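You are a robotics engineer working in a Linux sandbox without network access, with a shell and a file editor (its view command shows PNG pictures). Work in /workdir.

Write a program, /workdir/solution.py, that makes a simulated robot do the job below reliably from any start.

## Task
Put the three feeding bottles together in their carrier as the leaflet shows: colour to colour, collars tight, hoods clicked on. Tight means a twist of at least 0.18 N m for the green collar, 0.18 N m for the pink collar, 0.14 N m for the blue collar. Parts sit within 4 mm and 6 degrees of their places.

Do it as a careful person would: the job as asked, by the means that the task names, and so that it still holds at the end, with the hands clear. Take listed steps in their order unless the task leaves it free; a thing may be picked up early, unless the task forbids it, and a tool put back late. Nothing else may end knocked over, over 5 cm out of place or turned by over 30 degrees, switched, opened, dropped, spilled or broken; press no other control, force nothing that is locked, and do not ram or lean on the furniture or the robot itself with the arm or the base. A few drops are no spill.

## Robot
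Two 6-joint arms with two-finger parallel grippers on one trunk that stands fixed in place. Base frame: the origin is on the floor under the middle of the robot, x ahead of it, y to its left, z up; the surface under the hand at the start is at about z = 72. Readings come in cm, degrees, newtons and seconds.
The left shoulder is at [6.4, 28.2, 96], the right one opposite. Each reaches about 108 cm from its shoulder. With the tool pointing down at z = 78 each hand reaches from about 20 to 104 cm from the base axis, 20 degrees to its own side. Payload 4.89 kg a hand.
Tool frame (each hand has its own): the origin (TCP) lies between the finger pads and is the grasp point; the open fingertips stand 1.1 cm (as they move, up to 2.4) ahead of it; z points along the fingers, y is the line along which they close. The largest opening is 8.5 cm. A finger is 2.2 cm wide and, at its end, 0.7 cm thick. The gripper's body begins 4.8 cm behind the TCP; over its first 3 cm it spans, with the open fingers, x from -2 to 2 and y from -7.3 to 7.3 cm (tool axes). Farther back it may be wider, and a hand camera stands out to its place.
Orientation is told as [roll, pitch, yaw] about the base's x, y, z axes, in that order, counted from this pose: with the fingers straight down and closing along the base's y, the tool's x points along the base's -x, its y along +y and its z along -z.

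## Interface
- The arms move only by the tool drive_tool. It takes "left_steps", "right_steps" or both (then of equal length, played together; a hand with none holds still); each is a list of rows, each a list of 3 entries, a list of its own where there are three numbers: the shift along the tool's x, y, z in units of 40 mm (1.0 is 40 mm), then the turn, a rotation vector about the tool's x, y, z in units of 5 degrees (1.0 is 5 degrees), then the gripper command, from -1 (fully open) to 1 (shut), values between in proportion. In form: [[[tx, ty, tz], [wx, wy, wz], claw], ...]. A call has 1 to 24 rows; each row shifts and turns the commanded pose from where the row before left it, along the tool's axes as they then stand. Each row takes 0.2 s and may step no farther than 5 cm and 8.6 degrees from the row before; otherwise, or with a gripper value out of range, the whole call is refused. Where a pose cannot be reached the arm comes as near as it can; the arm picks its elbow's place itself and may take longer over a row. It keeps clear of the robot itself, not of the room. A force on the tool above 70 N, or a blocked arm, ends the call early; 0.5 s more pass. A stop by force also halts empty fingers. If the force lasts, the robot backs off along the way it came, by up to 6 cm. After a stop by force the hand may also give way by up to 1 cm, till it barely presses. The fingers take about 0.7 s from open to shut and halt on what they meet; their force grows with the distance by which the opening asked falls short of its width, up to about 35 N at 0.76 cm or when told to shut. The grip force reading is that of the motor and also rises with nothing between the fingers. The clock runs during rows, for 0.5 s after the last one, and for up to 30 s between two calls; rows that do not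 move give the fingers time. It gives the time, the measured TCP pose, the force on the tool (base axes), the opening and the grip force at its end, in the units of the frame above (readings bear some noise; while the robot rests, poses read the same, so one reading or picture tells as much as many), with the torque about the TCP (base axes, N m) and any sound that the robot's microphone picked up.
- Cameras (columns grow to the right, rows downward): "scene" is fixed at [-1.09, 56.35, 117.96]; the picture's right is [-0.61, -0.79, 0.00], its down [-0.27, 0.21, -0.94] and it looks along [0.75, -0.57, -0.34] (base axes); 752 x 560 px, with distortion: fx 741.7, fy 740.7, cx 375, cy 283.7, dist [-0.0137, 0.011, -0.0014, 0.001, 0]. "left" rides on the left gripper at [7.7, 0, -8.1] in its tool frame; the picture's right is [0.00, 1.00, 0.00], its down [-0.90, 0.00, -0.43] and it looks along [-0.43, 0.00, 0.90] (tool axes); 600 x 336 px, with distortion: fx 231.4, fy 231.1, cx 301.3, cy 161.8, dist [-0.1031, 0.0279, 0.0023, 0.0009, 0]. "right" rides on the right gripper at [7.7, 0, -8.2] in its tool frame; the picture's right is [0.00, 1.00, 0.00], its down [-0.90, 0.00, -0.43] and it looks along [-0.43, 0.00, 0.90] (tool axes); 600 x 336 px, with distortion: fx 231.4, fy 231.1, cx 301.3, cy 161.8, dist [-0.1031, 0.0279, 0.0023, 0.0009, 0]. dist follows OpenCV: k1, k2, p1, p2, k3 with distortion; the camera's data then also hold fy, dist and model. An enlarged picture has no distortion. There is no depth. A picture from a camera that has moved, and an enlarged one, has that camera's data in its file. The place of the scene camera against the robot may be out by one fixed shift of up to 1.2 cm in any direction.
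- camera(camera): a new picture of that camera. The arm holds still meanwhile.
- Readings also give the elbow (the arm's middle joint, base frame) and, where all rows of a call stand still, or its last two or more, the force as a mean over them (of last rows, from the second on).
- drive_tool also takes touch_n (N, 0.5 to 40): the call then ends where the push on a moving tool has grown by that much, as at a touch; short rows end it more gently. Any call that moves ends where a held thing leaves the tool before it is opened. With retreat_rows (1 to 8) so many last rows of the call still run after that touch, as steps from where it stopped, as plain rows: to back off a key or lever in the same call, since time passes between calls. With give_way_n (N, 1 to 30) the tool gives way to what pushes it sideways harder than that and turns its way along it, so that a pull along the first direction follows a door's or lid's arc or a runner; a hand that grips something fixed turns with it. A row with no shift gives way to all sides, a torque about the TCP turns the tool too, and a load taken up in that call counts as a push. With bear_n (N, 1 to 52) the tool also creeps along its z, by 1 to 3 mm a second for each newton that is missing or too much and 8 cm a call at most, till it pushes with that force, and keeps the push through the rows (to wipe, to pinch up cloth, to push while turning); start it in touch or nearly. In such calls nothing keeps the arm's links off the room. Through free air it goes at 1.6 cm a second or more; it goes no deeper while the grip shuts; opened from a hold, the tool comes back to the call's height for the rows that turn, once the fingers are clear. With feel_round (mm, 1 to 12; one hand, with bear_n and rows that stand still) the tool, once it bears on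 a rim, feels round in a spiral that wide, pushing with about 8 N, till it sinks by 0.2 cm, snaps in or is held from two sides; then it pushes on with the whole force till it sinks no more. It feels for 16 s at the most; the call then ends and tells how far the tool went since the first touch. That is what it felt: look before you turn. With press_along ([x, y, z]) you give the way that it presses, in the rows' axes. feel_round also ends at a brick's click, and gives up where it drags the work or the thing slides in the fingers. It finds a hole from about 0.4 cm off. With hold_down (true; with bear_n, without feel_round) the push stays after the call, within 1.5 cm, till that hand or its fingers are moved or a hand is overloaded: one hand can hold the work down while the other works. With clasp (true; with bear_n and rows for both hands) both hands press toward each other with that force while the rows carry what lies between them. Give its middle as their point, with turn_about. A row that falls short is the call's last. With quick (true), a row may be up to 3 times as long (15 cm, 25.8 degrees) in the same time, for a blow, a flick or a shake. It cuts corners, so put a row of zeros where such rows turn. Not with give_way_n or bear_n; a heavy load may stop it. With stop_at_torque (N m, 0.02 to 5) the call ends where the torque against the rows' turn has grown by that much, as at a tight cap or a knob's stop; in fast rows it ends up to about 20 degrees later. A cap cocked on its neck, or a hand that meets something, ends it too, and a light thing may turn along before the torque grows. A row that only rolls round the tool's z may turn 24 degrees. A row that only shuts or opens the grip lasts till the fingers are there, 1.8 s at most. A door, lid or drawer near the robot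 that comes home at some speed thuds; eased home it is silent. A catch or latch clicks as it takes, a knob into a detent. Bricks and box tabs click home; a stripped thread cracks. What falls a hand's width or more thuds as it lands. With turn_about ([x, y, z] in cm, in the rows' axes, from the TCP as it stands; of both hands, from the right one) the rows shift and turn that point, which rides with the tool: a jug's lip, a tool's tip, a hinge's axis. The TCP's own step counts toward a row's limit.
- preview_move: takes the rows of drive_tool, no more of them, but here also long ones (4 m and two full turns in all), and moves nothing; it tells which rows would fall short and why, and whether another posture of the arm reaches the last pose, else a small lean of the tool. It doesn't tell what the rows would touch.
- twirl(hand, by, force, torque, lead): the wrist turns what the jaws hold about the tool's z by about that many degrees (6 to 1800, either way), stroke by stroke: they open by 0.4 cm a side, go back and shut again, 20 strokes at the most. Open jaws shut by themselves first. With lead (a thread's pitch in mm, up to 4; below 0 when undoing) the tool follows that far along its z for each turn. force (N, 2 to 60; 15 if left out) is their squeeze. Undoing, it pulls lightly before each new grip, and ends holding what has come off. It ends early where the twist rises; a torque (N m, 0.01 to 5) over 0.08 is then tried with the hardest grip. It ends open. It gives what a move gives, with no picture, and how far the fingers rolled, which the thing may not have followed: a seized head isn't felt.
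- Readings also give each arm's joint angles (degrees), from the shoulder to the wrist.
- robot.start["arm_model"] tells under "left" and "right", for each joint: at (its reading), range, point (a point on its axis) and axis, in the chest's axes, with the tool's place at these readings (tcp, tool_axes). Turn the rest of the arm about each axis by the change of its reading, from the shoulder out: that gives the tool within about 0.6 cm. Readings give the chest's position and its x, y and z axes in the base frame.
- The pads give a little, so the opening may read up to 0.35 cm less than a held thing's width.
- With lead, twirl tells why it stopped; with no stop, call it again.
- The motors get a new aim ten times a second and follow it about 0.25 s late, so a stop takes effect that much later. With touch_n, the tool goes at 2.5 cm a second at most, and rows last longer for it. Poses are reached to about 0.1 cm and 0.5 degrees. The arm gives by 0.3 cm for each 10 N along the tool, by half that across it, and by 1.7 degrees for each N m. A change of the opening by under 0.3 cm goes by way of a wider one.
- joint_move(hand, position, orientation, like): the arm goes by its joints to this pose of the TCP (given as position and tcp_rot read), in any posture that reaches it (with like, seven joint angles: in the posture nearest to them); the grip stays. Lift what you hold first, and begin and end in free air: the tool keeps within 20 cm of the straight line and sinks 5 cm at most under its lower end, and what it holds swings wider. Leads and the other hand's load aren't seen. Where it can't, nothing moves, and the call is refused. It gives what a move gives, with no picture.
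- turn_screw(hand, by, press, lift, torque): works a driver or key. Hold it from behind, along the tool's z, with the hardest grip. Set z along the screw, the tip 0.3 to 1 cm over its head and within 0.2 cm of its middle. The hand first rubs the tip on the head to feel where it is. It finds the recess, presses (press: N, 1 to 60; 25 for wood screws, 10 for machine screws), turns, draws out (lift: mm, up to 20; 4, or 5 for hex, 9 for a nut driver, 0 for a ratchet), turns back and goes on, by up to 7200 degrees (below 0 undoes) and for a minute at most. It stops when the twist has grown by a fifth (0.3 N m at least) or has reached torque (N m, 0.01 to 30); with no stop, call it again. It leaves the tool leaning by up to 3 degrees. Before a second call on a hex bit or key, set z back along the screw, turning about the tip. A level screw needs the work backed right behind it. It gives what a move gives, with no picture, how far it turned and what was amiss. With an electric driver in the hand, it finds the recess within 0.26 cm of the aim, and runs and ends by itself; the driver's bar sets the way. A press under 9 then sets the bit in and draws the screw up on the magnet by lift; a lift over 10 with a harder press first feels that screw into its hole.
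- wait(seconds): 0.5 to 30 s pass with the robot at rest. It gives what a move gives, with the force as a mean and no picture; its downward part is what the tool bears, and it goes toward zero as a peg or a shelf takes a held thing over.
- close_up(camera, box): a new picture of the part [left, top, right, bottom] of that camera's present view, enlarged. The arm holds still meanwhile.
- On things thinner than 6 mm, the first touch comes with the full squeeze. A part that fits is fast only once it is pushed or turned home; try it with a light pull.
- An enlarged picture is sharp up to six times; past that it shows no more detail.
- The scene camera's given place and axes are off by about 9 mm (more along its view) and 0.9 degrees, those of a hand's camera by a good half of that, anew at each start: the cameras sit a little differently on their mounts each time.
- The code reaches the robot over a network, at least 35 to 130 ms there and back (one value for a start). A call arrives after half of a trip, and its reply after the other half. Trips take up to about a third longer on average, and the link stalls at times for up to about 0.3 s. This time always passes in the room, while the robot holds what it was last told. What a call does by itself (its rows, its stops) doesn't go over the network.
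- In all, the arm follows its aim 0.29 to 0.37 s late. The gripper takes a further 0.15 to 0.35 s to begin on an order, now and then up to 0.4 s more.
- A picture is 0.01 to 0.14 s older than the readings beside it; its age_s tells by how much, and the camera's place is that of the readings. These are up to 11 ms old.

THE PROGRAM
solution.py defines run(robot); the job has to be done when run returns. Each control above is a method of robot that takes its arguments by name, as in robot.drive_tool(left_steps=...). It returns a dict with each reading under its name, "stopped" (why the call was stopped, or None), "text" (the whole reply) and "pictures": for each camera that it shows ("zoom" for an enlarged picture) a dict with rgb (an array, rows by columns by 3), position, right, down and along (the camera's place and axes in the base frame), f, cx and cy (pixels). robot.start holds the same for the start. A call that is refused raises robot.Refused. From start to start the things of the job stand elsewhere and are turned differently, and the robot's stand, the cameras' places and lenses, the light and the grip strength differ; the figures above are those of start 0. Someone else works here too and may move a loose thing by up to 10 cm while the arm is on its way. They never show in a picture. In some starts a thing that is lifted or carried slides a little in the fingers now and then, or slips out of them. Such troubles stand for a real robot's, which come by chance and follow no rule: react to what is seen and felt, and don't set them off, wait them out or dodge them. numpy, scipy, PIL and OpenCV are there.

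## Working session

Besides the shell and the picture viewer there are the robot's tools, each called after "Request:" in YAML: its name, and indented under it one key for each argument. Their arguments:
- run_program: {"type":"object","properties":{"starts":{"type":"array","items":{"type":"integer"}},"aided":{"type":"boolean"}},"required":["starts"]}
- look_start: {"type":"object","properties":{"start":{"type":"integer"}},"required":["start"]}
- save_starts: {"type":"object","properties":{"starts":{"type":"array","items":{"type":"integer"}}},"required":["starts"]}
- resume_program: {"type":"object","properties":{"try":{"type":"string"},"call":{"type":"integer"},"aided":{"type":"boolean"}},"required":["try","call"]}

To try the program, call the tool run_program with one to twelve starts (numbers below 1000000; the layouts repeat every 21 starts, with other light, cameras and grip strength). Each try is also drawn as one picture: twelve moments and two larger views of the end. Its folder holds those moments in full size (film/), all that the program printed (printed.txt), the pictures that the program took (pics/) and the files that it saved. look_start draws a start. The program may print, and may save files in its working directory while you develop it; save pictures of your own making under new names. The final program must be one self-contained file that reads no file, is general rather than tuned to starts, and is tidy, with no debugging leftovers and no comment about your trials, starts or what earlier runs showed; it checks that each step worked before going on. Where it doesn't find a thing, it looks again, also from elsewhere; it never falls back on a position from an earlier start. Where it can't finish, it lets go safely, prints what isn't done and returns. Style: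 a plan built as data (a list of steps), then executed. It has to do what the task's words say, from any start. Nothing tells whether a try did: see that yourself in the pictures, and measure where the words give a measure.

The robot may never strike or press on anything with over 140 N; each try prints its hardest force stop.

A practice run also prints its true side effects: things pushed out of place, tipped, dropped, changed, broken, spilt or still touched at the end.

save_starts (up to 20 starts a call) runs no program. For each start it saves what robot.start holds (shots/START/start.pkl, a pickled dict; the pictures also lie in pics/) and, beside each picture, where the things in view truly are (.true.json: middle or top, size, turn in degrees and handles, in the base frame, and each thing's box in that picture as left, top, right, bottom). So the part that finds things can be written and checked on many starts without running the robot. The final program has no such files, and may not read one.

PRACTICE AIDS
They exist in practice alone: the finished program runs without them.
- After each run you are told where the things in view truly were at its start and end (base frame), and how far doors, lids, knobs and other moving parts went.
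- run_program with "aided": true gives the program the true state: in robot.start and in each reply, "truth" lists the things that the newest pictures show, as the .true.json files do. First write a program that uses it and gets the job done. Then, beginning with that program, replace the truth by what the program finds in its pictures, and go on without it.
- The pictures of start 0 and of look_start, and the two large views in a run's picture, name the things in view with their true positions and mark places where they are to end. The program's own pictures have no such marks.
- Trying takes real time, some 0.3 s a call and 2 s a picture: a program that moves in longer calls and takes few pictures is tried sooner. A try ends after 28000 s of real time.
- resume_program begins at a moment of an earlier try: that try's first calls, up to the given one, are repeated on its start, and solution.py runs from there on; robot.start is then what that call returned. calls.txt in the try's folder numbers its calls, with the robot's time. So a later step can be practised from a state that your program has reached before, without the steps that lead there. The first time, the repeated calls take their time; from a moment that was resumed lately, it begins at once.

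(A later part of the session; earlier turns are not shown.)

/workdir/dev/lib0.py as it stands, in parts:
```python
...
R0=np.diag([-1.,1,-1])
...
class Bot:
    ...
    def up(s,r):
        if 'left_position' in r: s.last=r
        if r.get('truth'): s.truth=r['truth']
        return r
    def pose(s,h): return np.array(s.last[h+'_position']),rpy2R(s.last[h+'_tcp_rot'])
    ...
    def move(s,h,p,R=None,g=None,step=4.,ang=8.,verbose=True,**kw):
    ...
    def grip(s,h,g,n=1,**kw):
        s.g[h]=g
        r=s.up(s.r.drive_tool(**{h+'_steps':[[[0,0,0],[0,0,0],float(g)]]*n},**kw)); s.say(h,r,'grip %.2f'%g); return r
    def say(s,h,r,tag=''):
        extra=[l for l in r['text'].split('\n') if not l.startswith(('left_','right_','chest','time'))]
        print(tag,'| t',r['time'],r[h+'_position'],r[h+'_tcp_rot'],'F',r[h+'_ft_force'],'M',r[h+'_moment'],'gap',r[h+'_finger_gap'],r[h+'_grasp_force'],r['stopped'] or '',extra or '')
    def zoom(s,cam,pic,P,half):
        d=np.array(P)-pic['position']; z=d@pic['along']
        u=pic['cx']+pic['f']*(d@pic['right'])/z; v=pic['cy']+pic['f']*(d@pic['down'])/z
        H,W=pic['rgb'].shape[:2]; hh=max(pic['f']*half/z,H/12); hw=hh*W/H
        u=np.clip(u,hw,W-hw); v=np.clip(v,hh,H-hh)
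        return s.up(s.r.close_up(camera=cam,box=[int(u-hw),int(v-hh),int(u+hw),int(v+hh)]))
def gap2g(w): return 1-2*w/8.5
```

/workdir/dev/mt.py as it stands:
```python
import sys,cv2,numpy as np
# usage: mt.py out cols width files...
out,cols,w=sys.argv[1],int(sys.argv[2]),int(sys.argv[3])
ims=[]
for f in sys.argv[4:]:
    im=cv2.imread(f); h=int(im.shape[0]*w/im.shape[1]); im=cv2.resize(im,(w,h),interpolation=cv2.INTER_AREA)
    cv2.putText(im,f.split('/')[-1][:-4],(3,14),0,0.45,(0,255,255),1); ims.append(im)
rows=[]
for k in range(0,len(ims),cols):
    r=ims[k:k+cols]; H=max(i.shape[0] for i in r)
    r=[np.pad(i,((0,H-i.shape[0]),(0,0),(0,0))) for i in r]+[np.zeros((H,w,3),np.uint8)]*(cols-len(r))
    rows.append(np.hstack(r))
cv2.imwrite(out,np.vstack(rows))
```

View /workdir/dev/o.png

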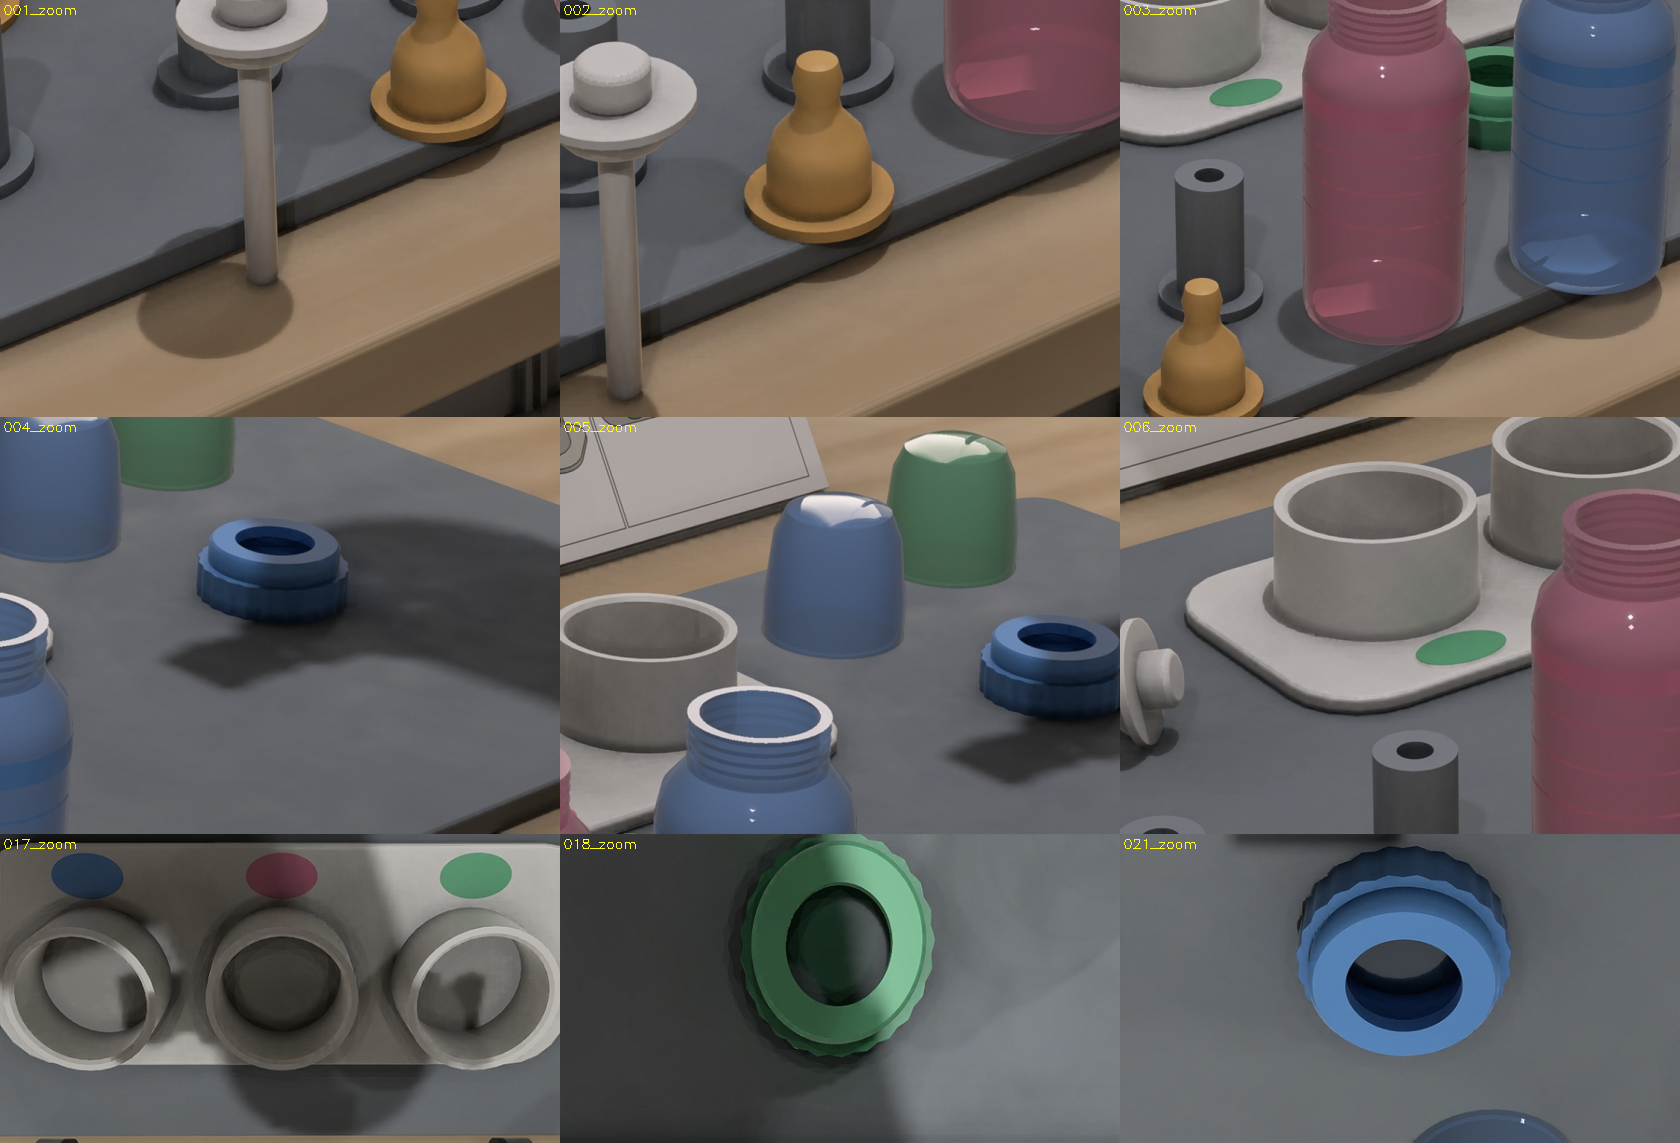

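```bash
cd /workdir; cat > dev/e2.py <<'EOF'
def run(robot):
    b=Bot(robot)
    sc=robot.start['pictures']['scene']
    C=sc['position']
    def show(h,off,half):
        P=np.array([52,8,103.]) 
        b.move(h,[b.pose(h)[0][0],b.pose(h)[0][1],100])
        v=P-C; v/=np.linalg.norm(v)
        az=np.degrees(np.arctan2(v[1],v[0])); el=np.degrees(np.arcsin(-v[2]))
        for extra in (0,45):
            R=Rot.from_euler('z',az,degrees=True).as_matrix()@Rot.from_euler('y',el+extra,degrees=True).as_matrix()@R0
            b.move(h,P-R[:,2]*off,R); b.up(robot.wait(seconds=0.5))
            b.zoom('scene',sc,P,half)
        b.move(h,P,[0,0,0])
    def one(h,xy,z,w,off,half,yaw=0):
        b.move(h,[xy[0],xy[1],100],[0,0,yaw],g=gap2g(min(8.5,w+2.5)))
        b.move(h,[xy[0],xy[1],z+2],[0,0,yaw]); b.move(h,[xy[0],xy[1],z],[0,0,yaw])
        b.grip(h,1)
        b.up(robot.camera(camera=h))
        show(h,off,half)
        b.move(h,[xy[0],xy[1],100],[0,0,yaw]);b.move(h,[xy[0],xy[1],z+2],[0,0,yaw]); b.move(h,[xy[0],xy[1],z+0.05],[0,0,yaw],step=1)
        b.grip(h,gap2g(min(8.5,w+2.5)))
        b.move(h,[xy[0],xy[1],100],[0,0,yaw])
    one('left',(82.6,19.9),80.5,5.2,2,7)
    one('left',(77.4,36.1),81.6,1.7,5,5.5)
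    one('left',(66.7,25.9),77.6,1.2,2.5,3)
    b.move('left',[55,40,105],[0,0,0])
    one('right',(68.7,-25),75.3,5.1,1,3)
    one('right',(79.7,-31),76,5.1,0.5,3.5)
EOF
cat dev/lib0.py dev/e2.py > solution.py; sed -i "s/if not l.startswith(('left_','right_','chest','time'))/if not l.startswith(('left_','right_','chest','time')) and 'joints allow' not in l/" dev/lib0.py; cat dev/lib0.py dev/e2.py > solution.py; echo "print('.'*3000)" >/dev/null
```

```text
(no output)
```

Request:
run_program:
  starts: [0]

```text
start 0: the program ran to its end; ended at 138 s after 91 calls; force stops 0; side effects: none; picture: runs/004_start0/film.png
truly, at the start (base frame, cm): green feeding bottle middle [82.6, 19.9, 78.6], turned 83.0 degrees; vent tube middle [52.2, 24.6, 76.3], turned -26.0 degrees; teat middle [66.7, 25.9, 75.0], turned -141.0 degrees; pink feeding bottle middle [55.8, 9.8, 78.6], turned -91.0 degrees; vent tube middle [77.4, 36.1, 76.3], turned 42.0 degrees; teat middle [50.3, -23.6, 74.0], turned -12.0 degrees; blue feeding bottle middle [54.2, 2.5, 78.6], turned -173.0 degrees; vent tube middle [73.9, 17.5, 74.2], turned -30.0 degrees; teat middle [54.8, 17.5, 75.0], turned 16.0 degrees; green collar middle [63.7, -1.7, 74.0], turned -62.0 degrees; green hood middle [79.7, -31.0, 75.5], turned -24.0 degrees; pink collar middle [52.3, -33.3, 73.7], turned -177.0 degrees; pink hood middle [59.8, -44.6, 74.5], turned 59.0 degrees; blue collar middle [68.7, -25.0, 74.0], turned 150.0 degrees; blue hood middle [77.2, -22.6, 75.5], turned -29.0 degrees; bottle carrier middle [73.9, -3.0, 74.9], turned -90.0 degrees
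truly, at the end (base frame, cm): green feeding bottle middle [82.3, 20.0, 78.6], turned 82.0 degrees; vent tube middle [52.2, 24.6, 76.3], turned -26.0 degrees; teat middle [66.8, 25.8, 75.0], turned -142.0 degrees; pink feeding bottle middle [55.8, 9.8, 78.6], turned -91.0 degrees; vent tube middle [77.8, 32.7, 73.8], turned 16.0 degrees; teat middle [50.3, -23.6, 74.0], turned -12.0 degrees; blue feeding bottle middle [54.2, 2.5, 78.6], turned -173.0 degrees; vent tube middle [73.9, 17.5, 74.2], turned -30.0 degrees; teat middle [54.8, 17.5, 75.0], turned 16.0 degrees; green collar middle [63.7, -1.7, 74.0], turned -62.0 degrees; green hood middle [80.0, -31.0, 75.5], turned -25.0 degrees; pink collar middle [52.3, -33.3, 73.7], turned -177.0 degrees; pink hood middle [59.8, -44.6, 74.5], turned 59.0 degrees; blue collar middle [68.7, -24.9, 74.0], turned 151.0 degrees; blue hood middle [77.2, -22.6, 75.5], turned -29.0 degrees; bottle leaflet middle [98.7, -13.1, 85.3], turned -88.0 degrees
.7 -25.  100. ] n=10 rt=2.2 | t 102.1 [68.68, -25.07, 99.91] [0.1, 0.0, 0.2] F [0.8, -0.2, -1.1] M [0.0, 0.03, 0.02] gap 5.09 35.2  
move [ 68.7 -25.   77.3] n=6 rt=1.3 | t 104.1 [68.54, -25.11, 77.21] [0.1, 0.1, -0.2] F [0.3, -0.2, -0.5] M [0.0, 0.0, 0.0] gap 5.09 35.2  
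move [ 68.7  -25.    75.35] n=2 rt=0.8 | t 105.3 [68.75, -24.93, 75.35] [-0.2, -0.2, 0.2] F [-0.1, 0.1, -0.6] M [-0.01, 0.02, -0.02] gap 5.09 34.6  
grip -0.79 | t 106.8 [68.74, -24.93, 75.36] [-0.2, -0.2, 0.2] F [-0.2, -0.6, 0.5] M [-0.01, 0.01, 0.0] gap 7.62 0.1  
move [ 68.7 -25.  100. ] n=7 rt=0.9 | t 109.0 [68.66, -24.87, 99.91] [0.1, 0.0, -0.3] F [0.8, -0.2, -0.2] M [0.04, -0.02, -0.02] gap 7.62 0.1  
move [ 79.7 -31.  100. ] n=4 rt=0.6 | t 110.5 [79.74, -31.17, 100.02] [0.2, 0.3, 0.2] F [0.4, 0.0, 0.7] M [-0.02, 0.02, 0.03] gap 7.62 0.1  
move [ 79.7 -31.   78. ] n=6 rt=0.8 | t 112.4 [79.88, -31.15, 78.15] [-0.2, 0.0, -0.3] F [0.2, 0.4, -1.3] M [0.01, -0.04, 0.0] gap 7.62 0.0  
move [ 79.7 -31.   76. ] n=1 rt=0.7 | t 113.4 [79.66, -31.04, 75.9] [0.2, -0.3, 0.2] F [0.0, 0.3, -0.3] M [0.01, 0.01, -0.02] gap 7.62 0.0  
grip 1.00 | t 115.6 [79.66, -31.05, 75.88] [0.2, -0.3, 0.2] F [-0.5, 0.7, -0.4] M [0.01, 0.03, 0.02] gap 5.07 35.0  
move [ 79.66 -31.05 100.  ] n=7 rt=1.4 | t 117.8 [79.77, -30.88, 100.0] [0.2, -0.3, 0.2] F [0.2, 0.5, -0.4] M [-0.02, 0.01, 0.0] gap 5.07 35.1  
move [ 52.08   7.93 103.49] n=12 rt=2.2 | t 121.0 [51.94, 8.13, 103.35] [-0.3, 11.8, -42.4] F [-0.2, 0.1, -0.2] M [0.0, 0.01, -0.04] gap 5.07 34.8  
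move [ 52.31   7.72 103.27] n=6 rt=1.4 | t 124.1 [52.42, 7.67, 103.52] [0.3, 56.7, -41.9] F [-1.2, 0.4, 0.1] M [0.02, 0.05, 0.01] gap 5.07 34.5  
move [ 52.   8. 103.] n=9 rt=2.0 | t 127.8 [52.02, 7.95, 103.1] [0.1, -0.2, -0.4] F [0.4, 0.8, -0.4] M [-0.03, -0.03, -0.02] gap 5.07 34.8  
move [ 79.7 -31.  100. ] n=12 rt=2.6 | t 130.9 [79.57, -30.84, 99.68] [-0.1, 0.3, 0.2] F [0.9, 0.0, -1.2] M [0.0, 0.05, 0.02] gap 5.07 34.5  
move [ 79.7 -31.   78. ] n=6 rt=1.3 | t 132.9 [79.76, -31.09, 78.24] [0.0, -0.2, 0.2] F [0.7, 0.1, 0.4] M [-0.02, 0.02, -0.01] gap 5.07 35.2  
move [ 79.7  -31.    76.05] n=3 rt=0.9 | t 134.2 [79.98, -31.06, 76.03] [0.0, -0.2, -0.4] F [-0.3, -0.6, 0.3] M [0.0, -0.01, -0.02] gap 5.07 34.6  
grip -0.79 | t 135.7 [79.99, -31.06, 75.94] [0.0, -0.2, -0.3] F [0.7, -0.4, 0.3] M [0.01, 0.02, 0.03] gap 7.71 0.2  
move [ 79.7 -31.  100. ] n=7 rt=1.3 | t 137.9 [79.66, -31.09, 100.28] [-0.1, 0.2, -0.3] F [0.0, -0.2, 0.4] M [-0.01, 0.01, 0.02] gap 7.71 0.1
```

```bash
cd /workdir; d=$(ls -d runs/* | tail -1); echo $d; grep grip $d/printed.txt | cut -c1-200; python3 dev/mt.py dev/o.png 4 480 $d/pics/*zoom.png $(ls $d/pics/*{left,right}.png | grep -v 000)
```

```text
runs/004_start0
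grip 1.00 | t 6.9 [82.77, 19.76, 80.44] [0.0, 0.0, 0.0] F [-0.1, -0.4, 0.5] M [-0.02, -0.01, 0.01] gap 5.18 34.7  
grip -0.81 | t 24.9 [82.42, 19.97, 80.57] [0.1, 0.1, -0.4] F [-0.6, -0.2, 0.6] M [0.01, 0.0, -0.02] gap 7.76 0.2  
grip 1.00 | t 33.1 [77.36, 36.12, 81.63] [0.0, 0.0, 0.1] F [0.5, -0.6, 1.2] M [0.01, -0.04, 0.03] gap 3.18 35.0  
grip 0.01 | t 51.6 [77.46, 35.99, 81.72] [-0.2, 0.1, -0.4] F [0.5, 0.3, 1.2] M [-0.01, -0.01, 0.02] gap 4.22 0.2  
grip 1.00 | t 60.0 [66.71, 25.88, 77.71] [0.1, 0.0, -0.4] F [-0.7, -0.6, 5.0] M [0.0, -0.01, -0.05] gap 1.24 34.5  
grip 0.13 | t 77.6 [66.8, 25.85, 77.69] [0.0, 0.3, 0.2] F [0.4, -0.3, -0.8] M [-0.01, -0.03, 0.04] gap 3.68 0.0  
grip 1.00 | t 87.6 [68.73, -24.96, 75.38] [0.0, 0.0, 0.0] F [0.6, -0.1, -0.6] M [-0.01, 0.01, 0.04] gap 5.09 34.4  
grip -0.79 | t 106.8 [68.74, -24.93, 75.36] [-0.2, -0.2, 0.2] F [-0.2, -0.6, 0.5] M [-0.01, 0.01, 0.0] gap 7.62 0.1  
grip 1.00 | t 115.6 [79.66, -31.05, 75.88] [0.2, -0.3, 0.2] F [-0.5, 0.7, -0.4] M [0.01, 0.03, 0.02] gap 5.07 35.0  
grip -0.79 | t 135.7 [79.99, -31.06, 75.94] [0.0, -0.2, -0.3] F [0.7, -0.4, 0.3] M [0.01, 0.02, 0.03] gap 7.71 0.2  
```

View /workdir/dev/o.png

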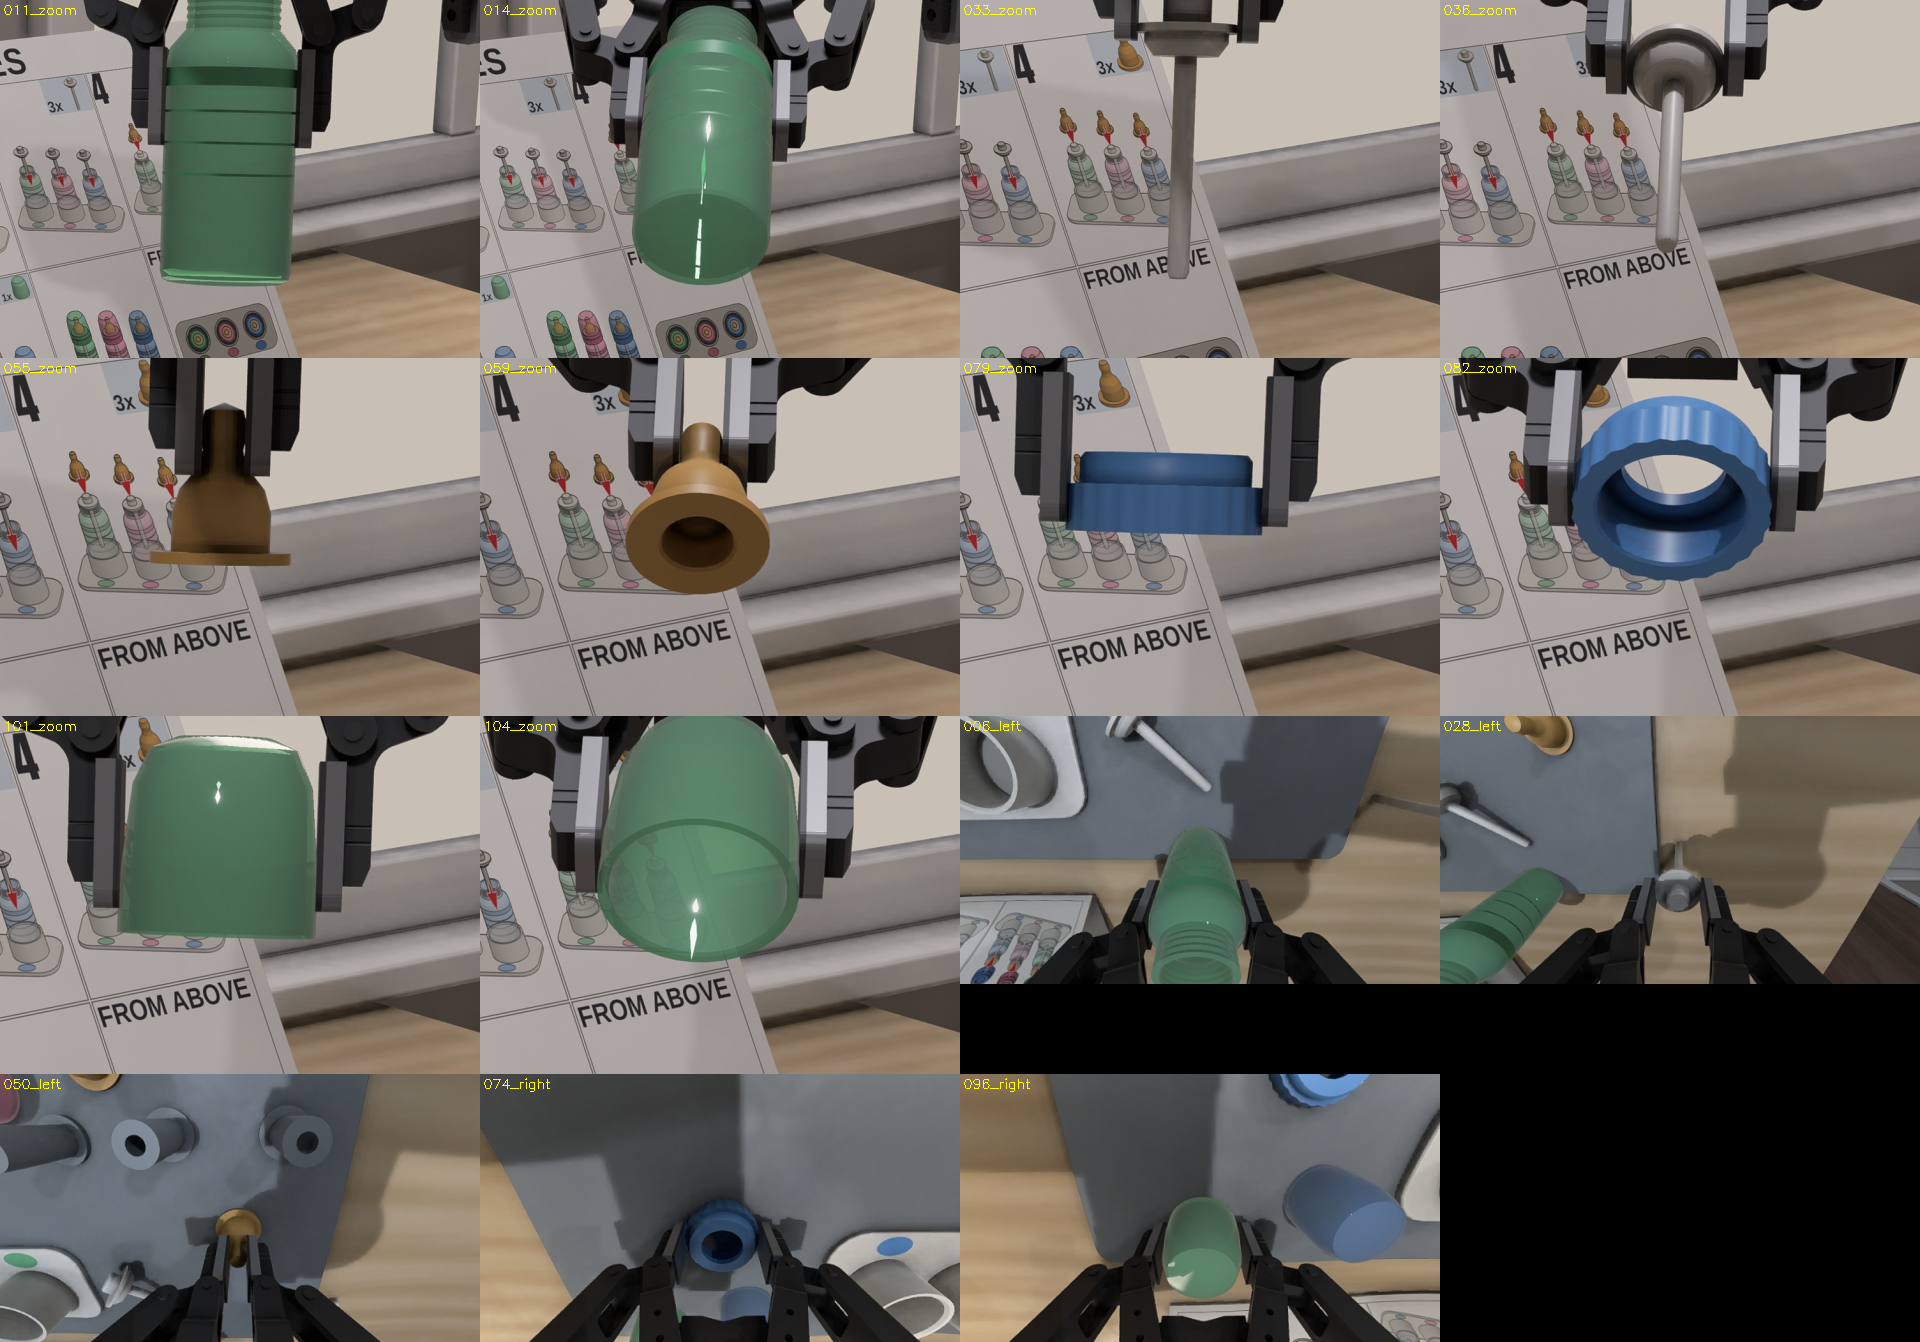

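```bash
cd /workdir; cat > dev/rect.py <<'EOF'
import cv2,json,numpy as np
d='runs/004_start0/pics/'
P=np.array([52,8,103.])
out=[]
for n,half,cx,cy in (('033',2.5,0,-3.2),('055',2.5,0,0),('079',3,0,0),('101',3,0,0),('011',4,0,-3),('082',3,0,0)):
    j=json.load(open(d+n+'_zoom.json')); im=cv2.imread(d+n+'_zoom.png')
    C=np.array(j['position']); v=P-C; v/=np.linalg.norm(v)
    ex=np.cross(v,[0,0,1]); ex/=np.linalg.norm(ex); ey=np.cross(v,ex)
    N=600; s=2*half/N
    cx-=0.6; cy-=0.9
    g=(np.arange(N)-N/2)*s
    X=P+ex*(g[None,:,None]+cx)+ey*(g[:,None,None]+cy)-C
    z=X@j['along']; u=j['cx']+j['f']*(X@j['right'])/z; w=j['cy']+j['f']*(X@j['down'])/z
    o=cv2.remap(im,u.astype(np.float32),w.astype(np.float32),cv2.INTER_CUBIC)
    o=(255*(o/255.)**0.7).astype(np.uint8)
    for k in np.arange(-half,half,0.5):
        p=int(round((k+half)/s)); 
        o[p,::4]=(0,0,255); o[::4,p]=(0,0,255)
    cv2.putText(o,'%s %.1f px/cm'%(n,1/s),(5,20),0,0.6,(0,255,255),2)
    out.append(o)
cv2.imwrite('dev/o.png',np.vstack([np.hstack(out[:3]),np.hstack(out[3:])]))
EOF
python3 dev/rect.py
```

```text
(no output)
```

View /workdir/dev/o.png

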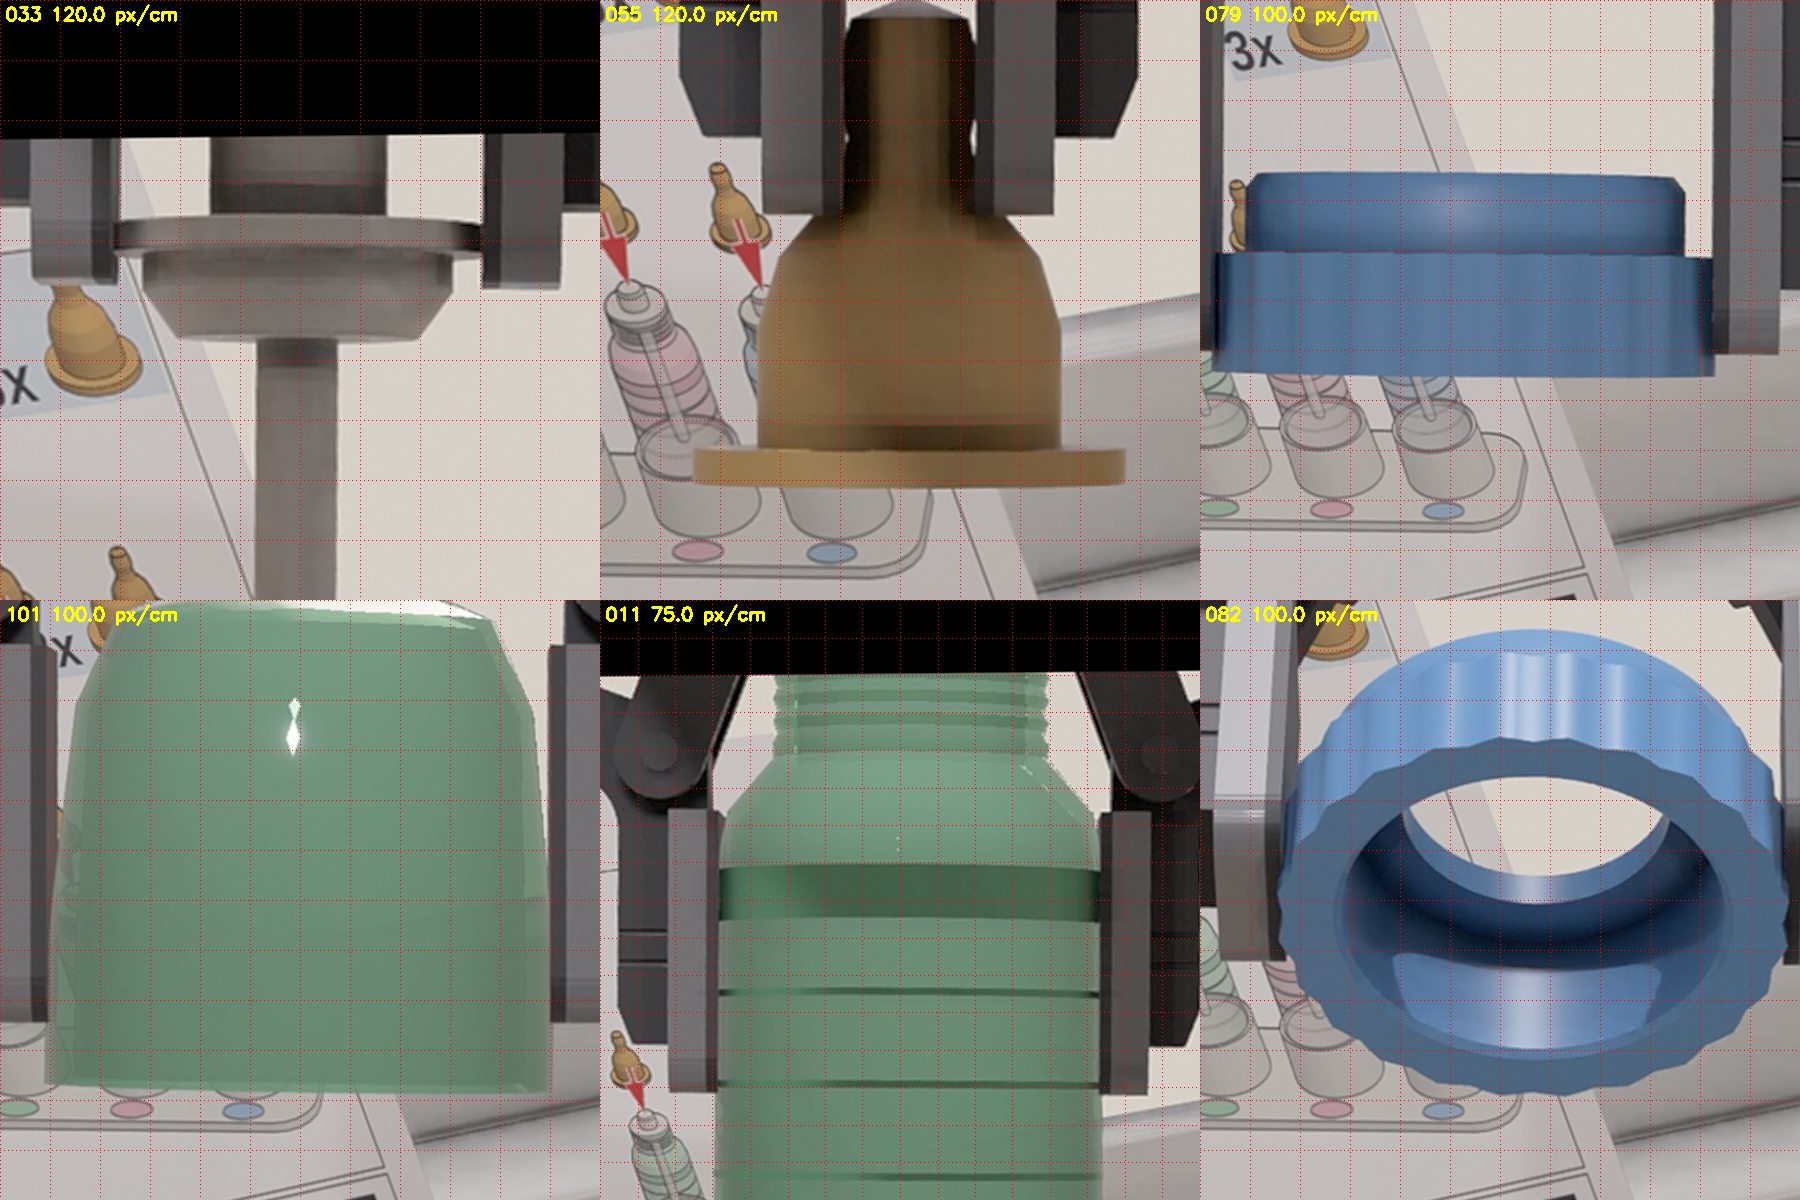

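```bash
cd /workdir
cat > dev/e3.py <<'EOF'
def look_pose(cam,target,yaw):
    """tool pose whose camera sits at cam and looks at target"""
    v=np.array(target,float)-cam; v/=np.linalg.norm(v)
    Rc_t=np.array([[0,1,0],[-0.9026,0,-0.4306],[-0.4306,0,0.9026]]).T
    r=np.array([-np.sin(np.radians(yaw)),np.cos(np.radians(yaw)),0]); r-=v*(r@v); r/=np.linalg.norm(r)
    Rc=np.c_[r,np.cross(v,r),v]; R=Rc@Rc_t.T
    return np.array(cam)-R@[7.7,0,-8.1],R
def run(robot):
    b=Bot(robot); data=[]
    T={t['name']:t for t in robot.start['truth']}
    def shot(h,zooms=()):
        b.up(robot.wait(seconds=0.5))
        r=b.up(robot.camera(camera=h)); pic=r['pictures'][h]
        data.append(dict(hand=h,pic=pic,pose=b.pose(h),gap=b.last[h+'_finger_gap'],zoom=False))
        for P,half in zooms:
            z=b.zoom(h,pic,P,half)
            data.append(dict(hand=h,pic=z['pictures']['zoom'],pose=b.pose(h),gap=b.last[h+'_finger_gap'],zoom=True))
    c=np.array([73.9,-3,76])
    b.move('right',[55,-40,105],[0,0,0],verbose=False)
    for h,s in (('left',1),('right',-1)):
        for off,yaw in (([-8,0,28],0),([0,s*12,28],-s*90),([-14,s*14,24],-s*45),([-6,-s*10,28],s*60),([-20,0,22],0)):
            p,R=look_pose(c+off,c,yaw); b.move(h,p,R)
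            shot(h,[(c,9),(c+[0,7.9,0],5),(c+[0,-7.9,0],5)])
        b.move(h,[55,s*40,105],[0,0,0],verbose=False)
    pickle.dump(dict(data=data,truth=robot.start['truth']),open('calib0.pkl','wb'))
EOF
cat dev/lib0.py dev/e3.py > solution.py
```

```text
(no output)
```

Request:
run_program:
  starts: [0]
  aided: true

```text
start 0: the program ran to its end; ended at 49 s after 63 calls; force stops 0; side effects: none; picture: runs/005_start0/film.png
truly, at the start (base frame, cm): green feeding bottle middle [82.6, 19.9, 78.6], turned 83.0 degrees; vent tube middle [52.2, 24.6, 76.3], turned -26.0 degrees; teat middle [66.7, 25.9, 75.0], turned -141.0 degrees; pink feeding bottle middle [55.8, 9.8, 78.6], turned -91.0 degrees; vent tube middle [77.4, 36.1, 76.3], turned 42.0 degrees; teat middle [50.3, -23.6, 74.0], turned -12.0 degrees; blue feeding bottle middle [54.2, 2.5, 78.6], turned -173.0 degrees; vent tube middle [73.9, 17.5, 74.2], turned -30.0 degrees; teat middle [54.8, 17.5, 75.0], turned 16.0 degrees; green collar middle [63.7, -1.7, 74.0], turned -62.0 degrees; green hood middle [79.7, -31.0, 75.5], turned -24.0 degrees; pink collar middle [52.3, -33.3, 73.7], turned -177.0 degrees; pink hood middle [59.8, -44.6, 74.5], turned 59.0 degrees; blue collar middle [68.7, -25.0, 74.0], turned 150.0 degrees; blue hood middle [77.2, -22.6, 75.5], turned -29.0 degrees; bottle carrier middle [73.9, -3.0, 74.9], turned -90.0 degrees
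truly, at the end (base frame, cm): green feeding bottle middle [82.6, 19.9, 78.6], turned 83.0 degrees; vent tube middle [52.2, 24.6, 76.3], turned -26.0 degrees; teat middle [66.7, 25.9, 75.0], turned -141.0 degrees; pink feeding bottle middle [55.8, 9.8, 78.6], turned -91.0 degrees; vent tube middle [77.4, 36.1, 76.3], turned 42.0 degrees; teat middle [50.3, -23.6, 74.0], turned -12.0 degrees; blue feeding bottle middle [54.2, 2.5, 78.6], turned -173.0 degrees; vent tube middle [73.9, 17.5, 74.2], turned -30.0 degrees; teat middle [54.8, 17.5, 75.0], turned 16.0 degrees; green collar middle [63.7, -1.7, 74.0], turned -62.0 degrees; green hood middle [79.7, -31.0, 75.5], turned -24.0 degrees; pink collar middle [52.3, -33.3, 73.7], turned -177.0 degrees; pink hood middle [59.8, -44.6, 74.5], turned 59.0 degrees; blue collar middle [68.7, -25.0, 74.0], turned 150.0 degrees; blue hood middle [77.2, -22.6, 75.5], turned -29.0 degrees
move [72.15 -3.   94.73] n=9 rt=2.0 | t 4.3 [72.07, -3.13, 94.81] [0.1, 9.3, 0.1] F [0.4, -1.2, -0.4] M [0.05, 0.01, 0.0] gap 8.5 0.0  
move [73.9   1.63 95.6 ] n=12 rt=2.3 | t 8.8 [73.98, 1.73, 95.66] [-0.1, 2.6, -89.9] F [-0.4, 0.7, -0.2] M [-0.01, -0.03, -0.02] gap 8.5 0.0  
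move [66.57  4.33 94.01] n=6 rt=1.6 | t 12.1 [66.59, 4.4, 93.97] [-0.1, -14.2, -45.0] F [0.0, -0.1, 0.1] M [-0.02, 0.01, 0.0] gap 8.5 0.0  
move [71.6  -6.73 95.52] n=14 rt=2.6 | t 16.9 [71.57, -6.74, 95.46] [-0.1, 2.9, 59.7] F [-0.1, -0.1, 1.2] M [0.01, 0.01, 0.02] gap 8.5 0.1  
move [63.61 -3.   92.47] n=8 rt=2.0 | t 20.5 [63.65, -3.07, 92.56] [0.0, -17.0, 0.3] F [0.1, -0.2, -0.3] M [0.0, -0.02, 0.0] gap 8.5 0.1  
move [72.15 -3.   94.73] n=11 rt=3.0 | t 28.0 [72.08, -2.84, 94.52] [0.1, 9.5, 0.0] F [-0.2, -0.6, 0.4] M [0.03, -0.04, 0.02] gap 8.5 0.0  
move [73.9  -7.63 95.6 ] n=12 rt=2.0 | t 32.4 [73.88, -7.74, 95.5] [0.1, 2.1, 90.1] F [0.1, -0.9, -0.1] M [-0.01, -0.03, 0.02] gap 8.5 0.1  
move [ 66.57 -10.33  94.01] n=6 rt=1.6 | t 35.7 [66.61, -10.35, 93.99] [0.0, -13.9, 45.2] F [-0.5, 0.1, -0.5] M [0.02, -0.01, 0.05] gap 8.5 0.2  
move [71.6   0.73 95.52] n=14 rt=2.9 | t 40.6 [71.57, 0.56, 95.61] [0.4, 2.6, -59.9] F [0.7, 0.0, -0.5] M [-0.01, -0.03, 0.0] gap 8.5 0.0  
move [63.61 -3.   92.47] n=8 rt=1.8 | t 44.2 [63.69, -2.86, 92.56] [0.2, -16.8, -0.1] F [0.2, -0.1, 0.5] M [-0.01, 0.0, 0.0] gap 8.5 0.0
```

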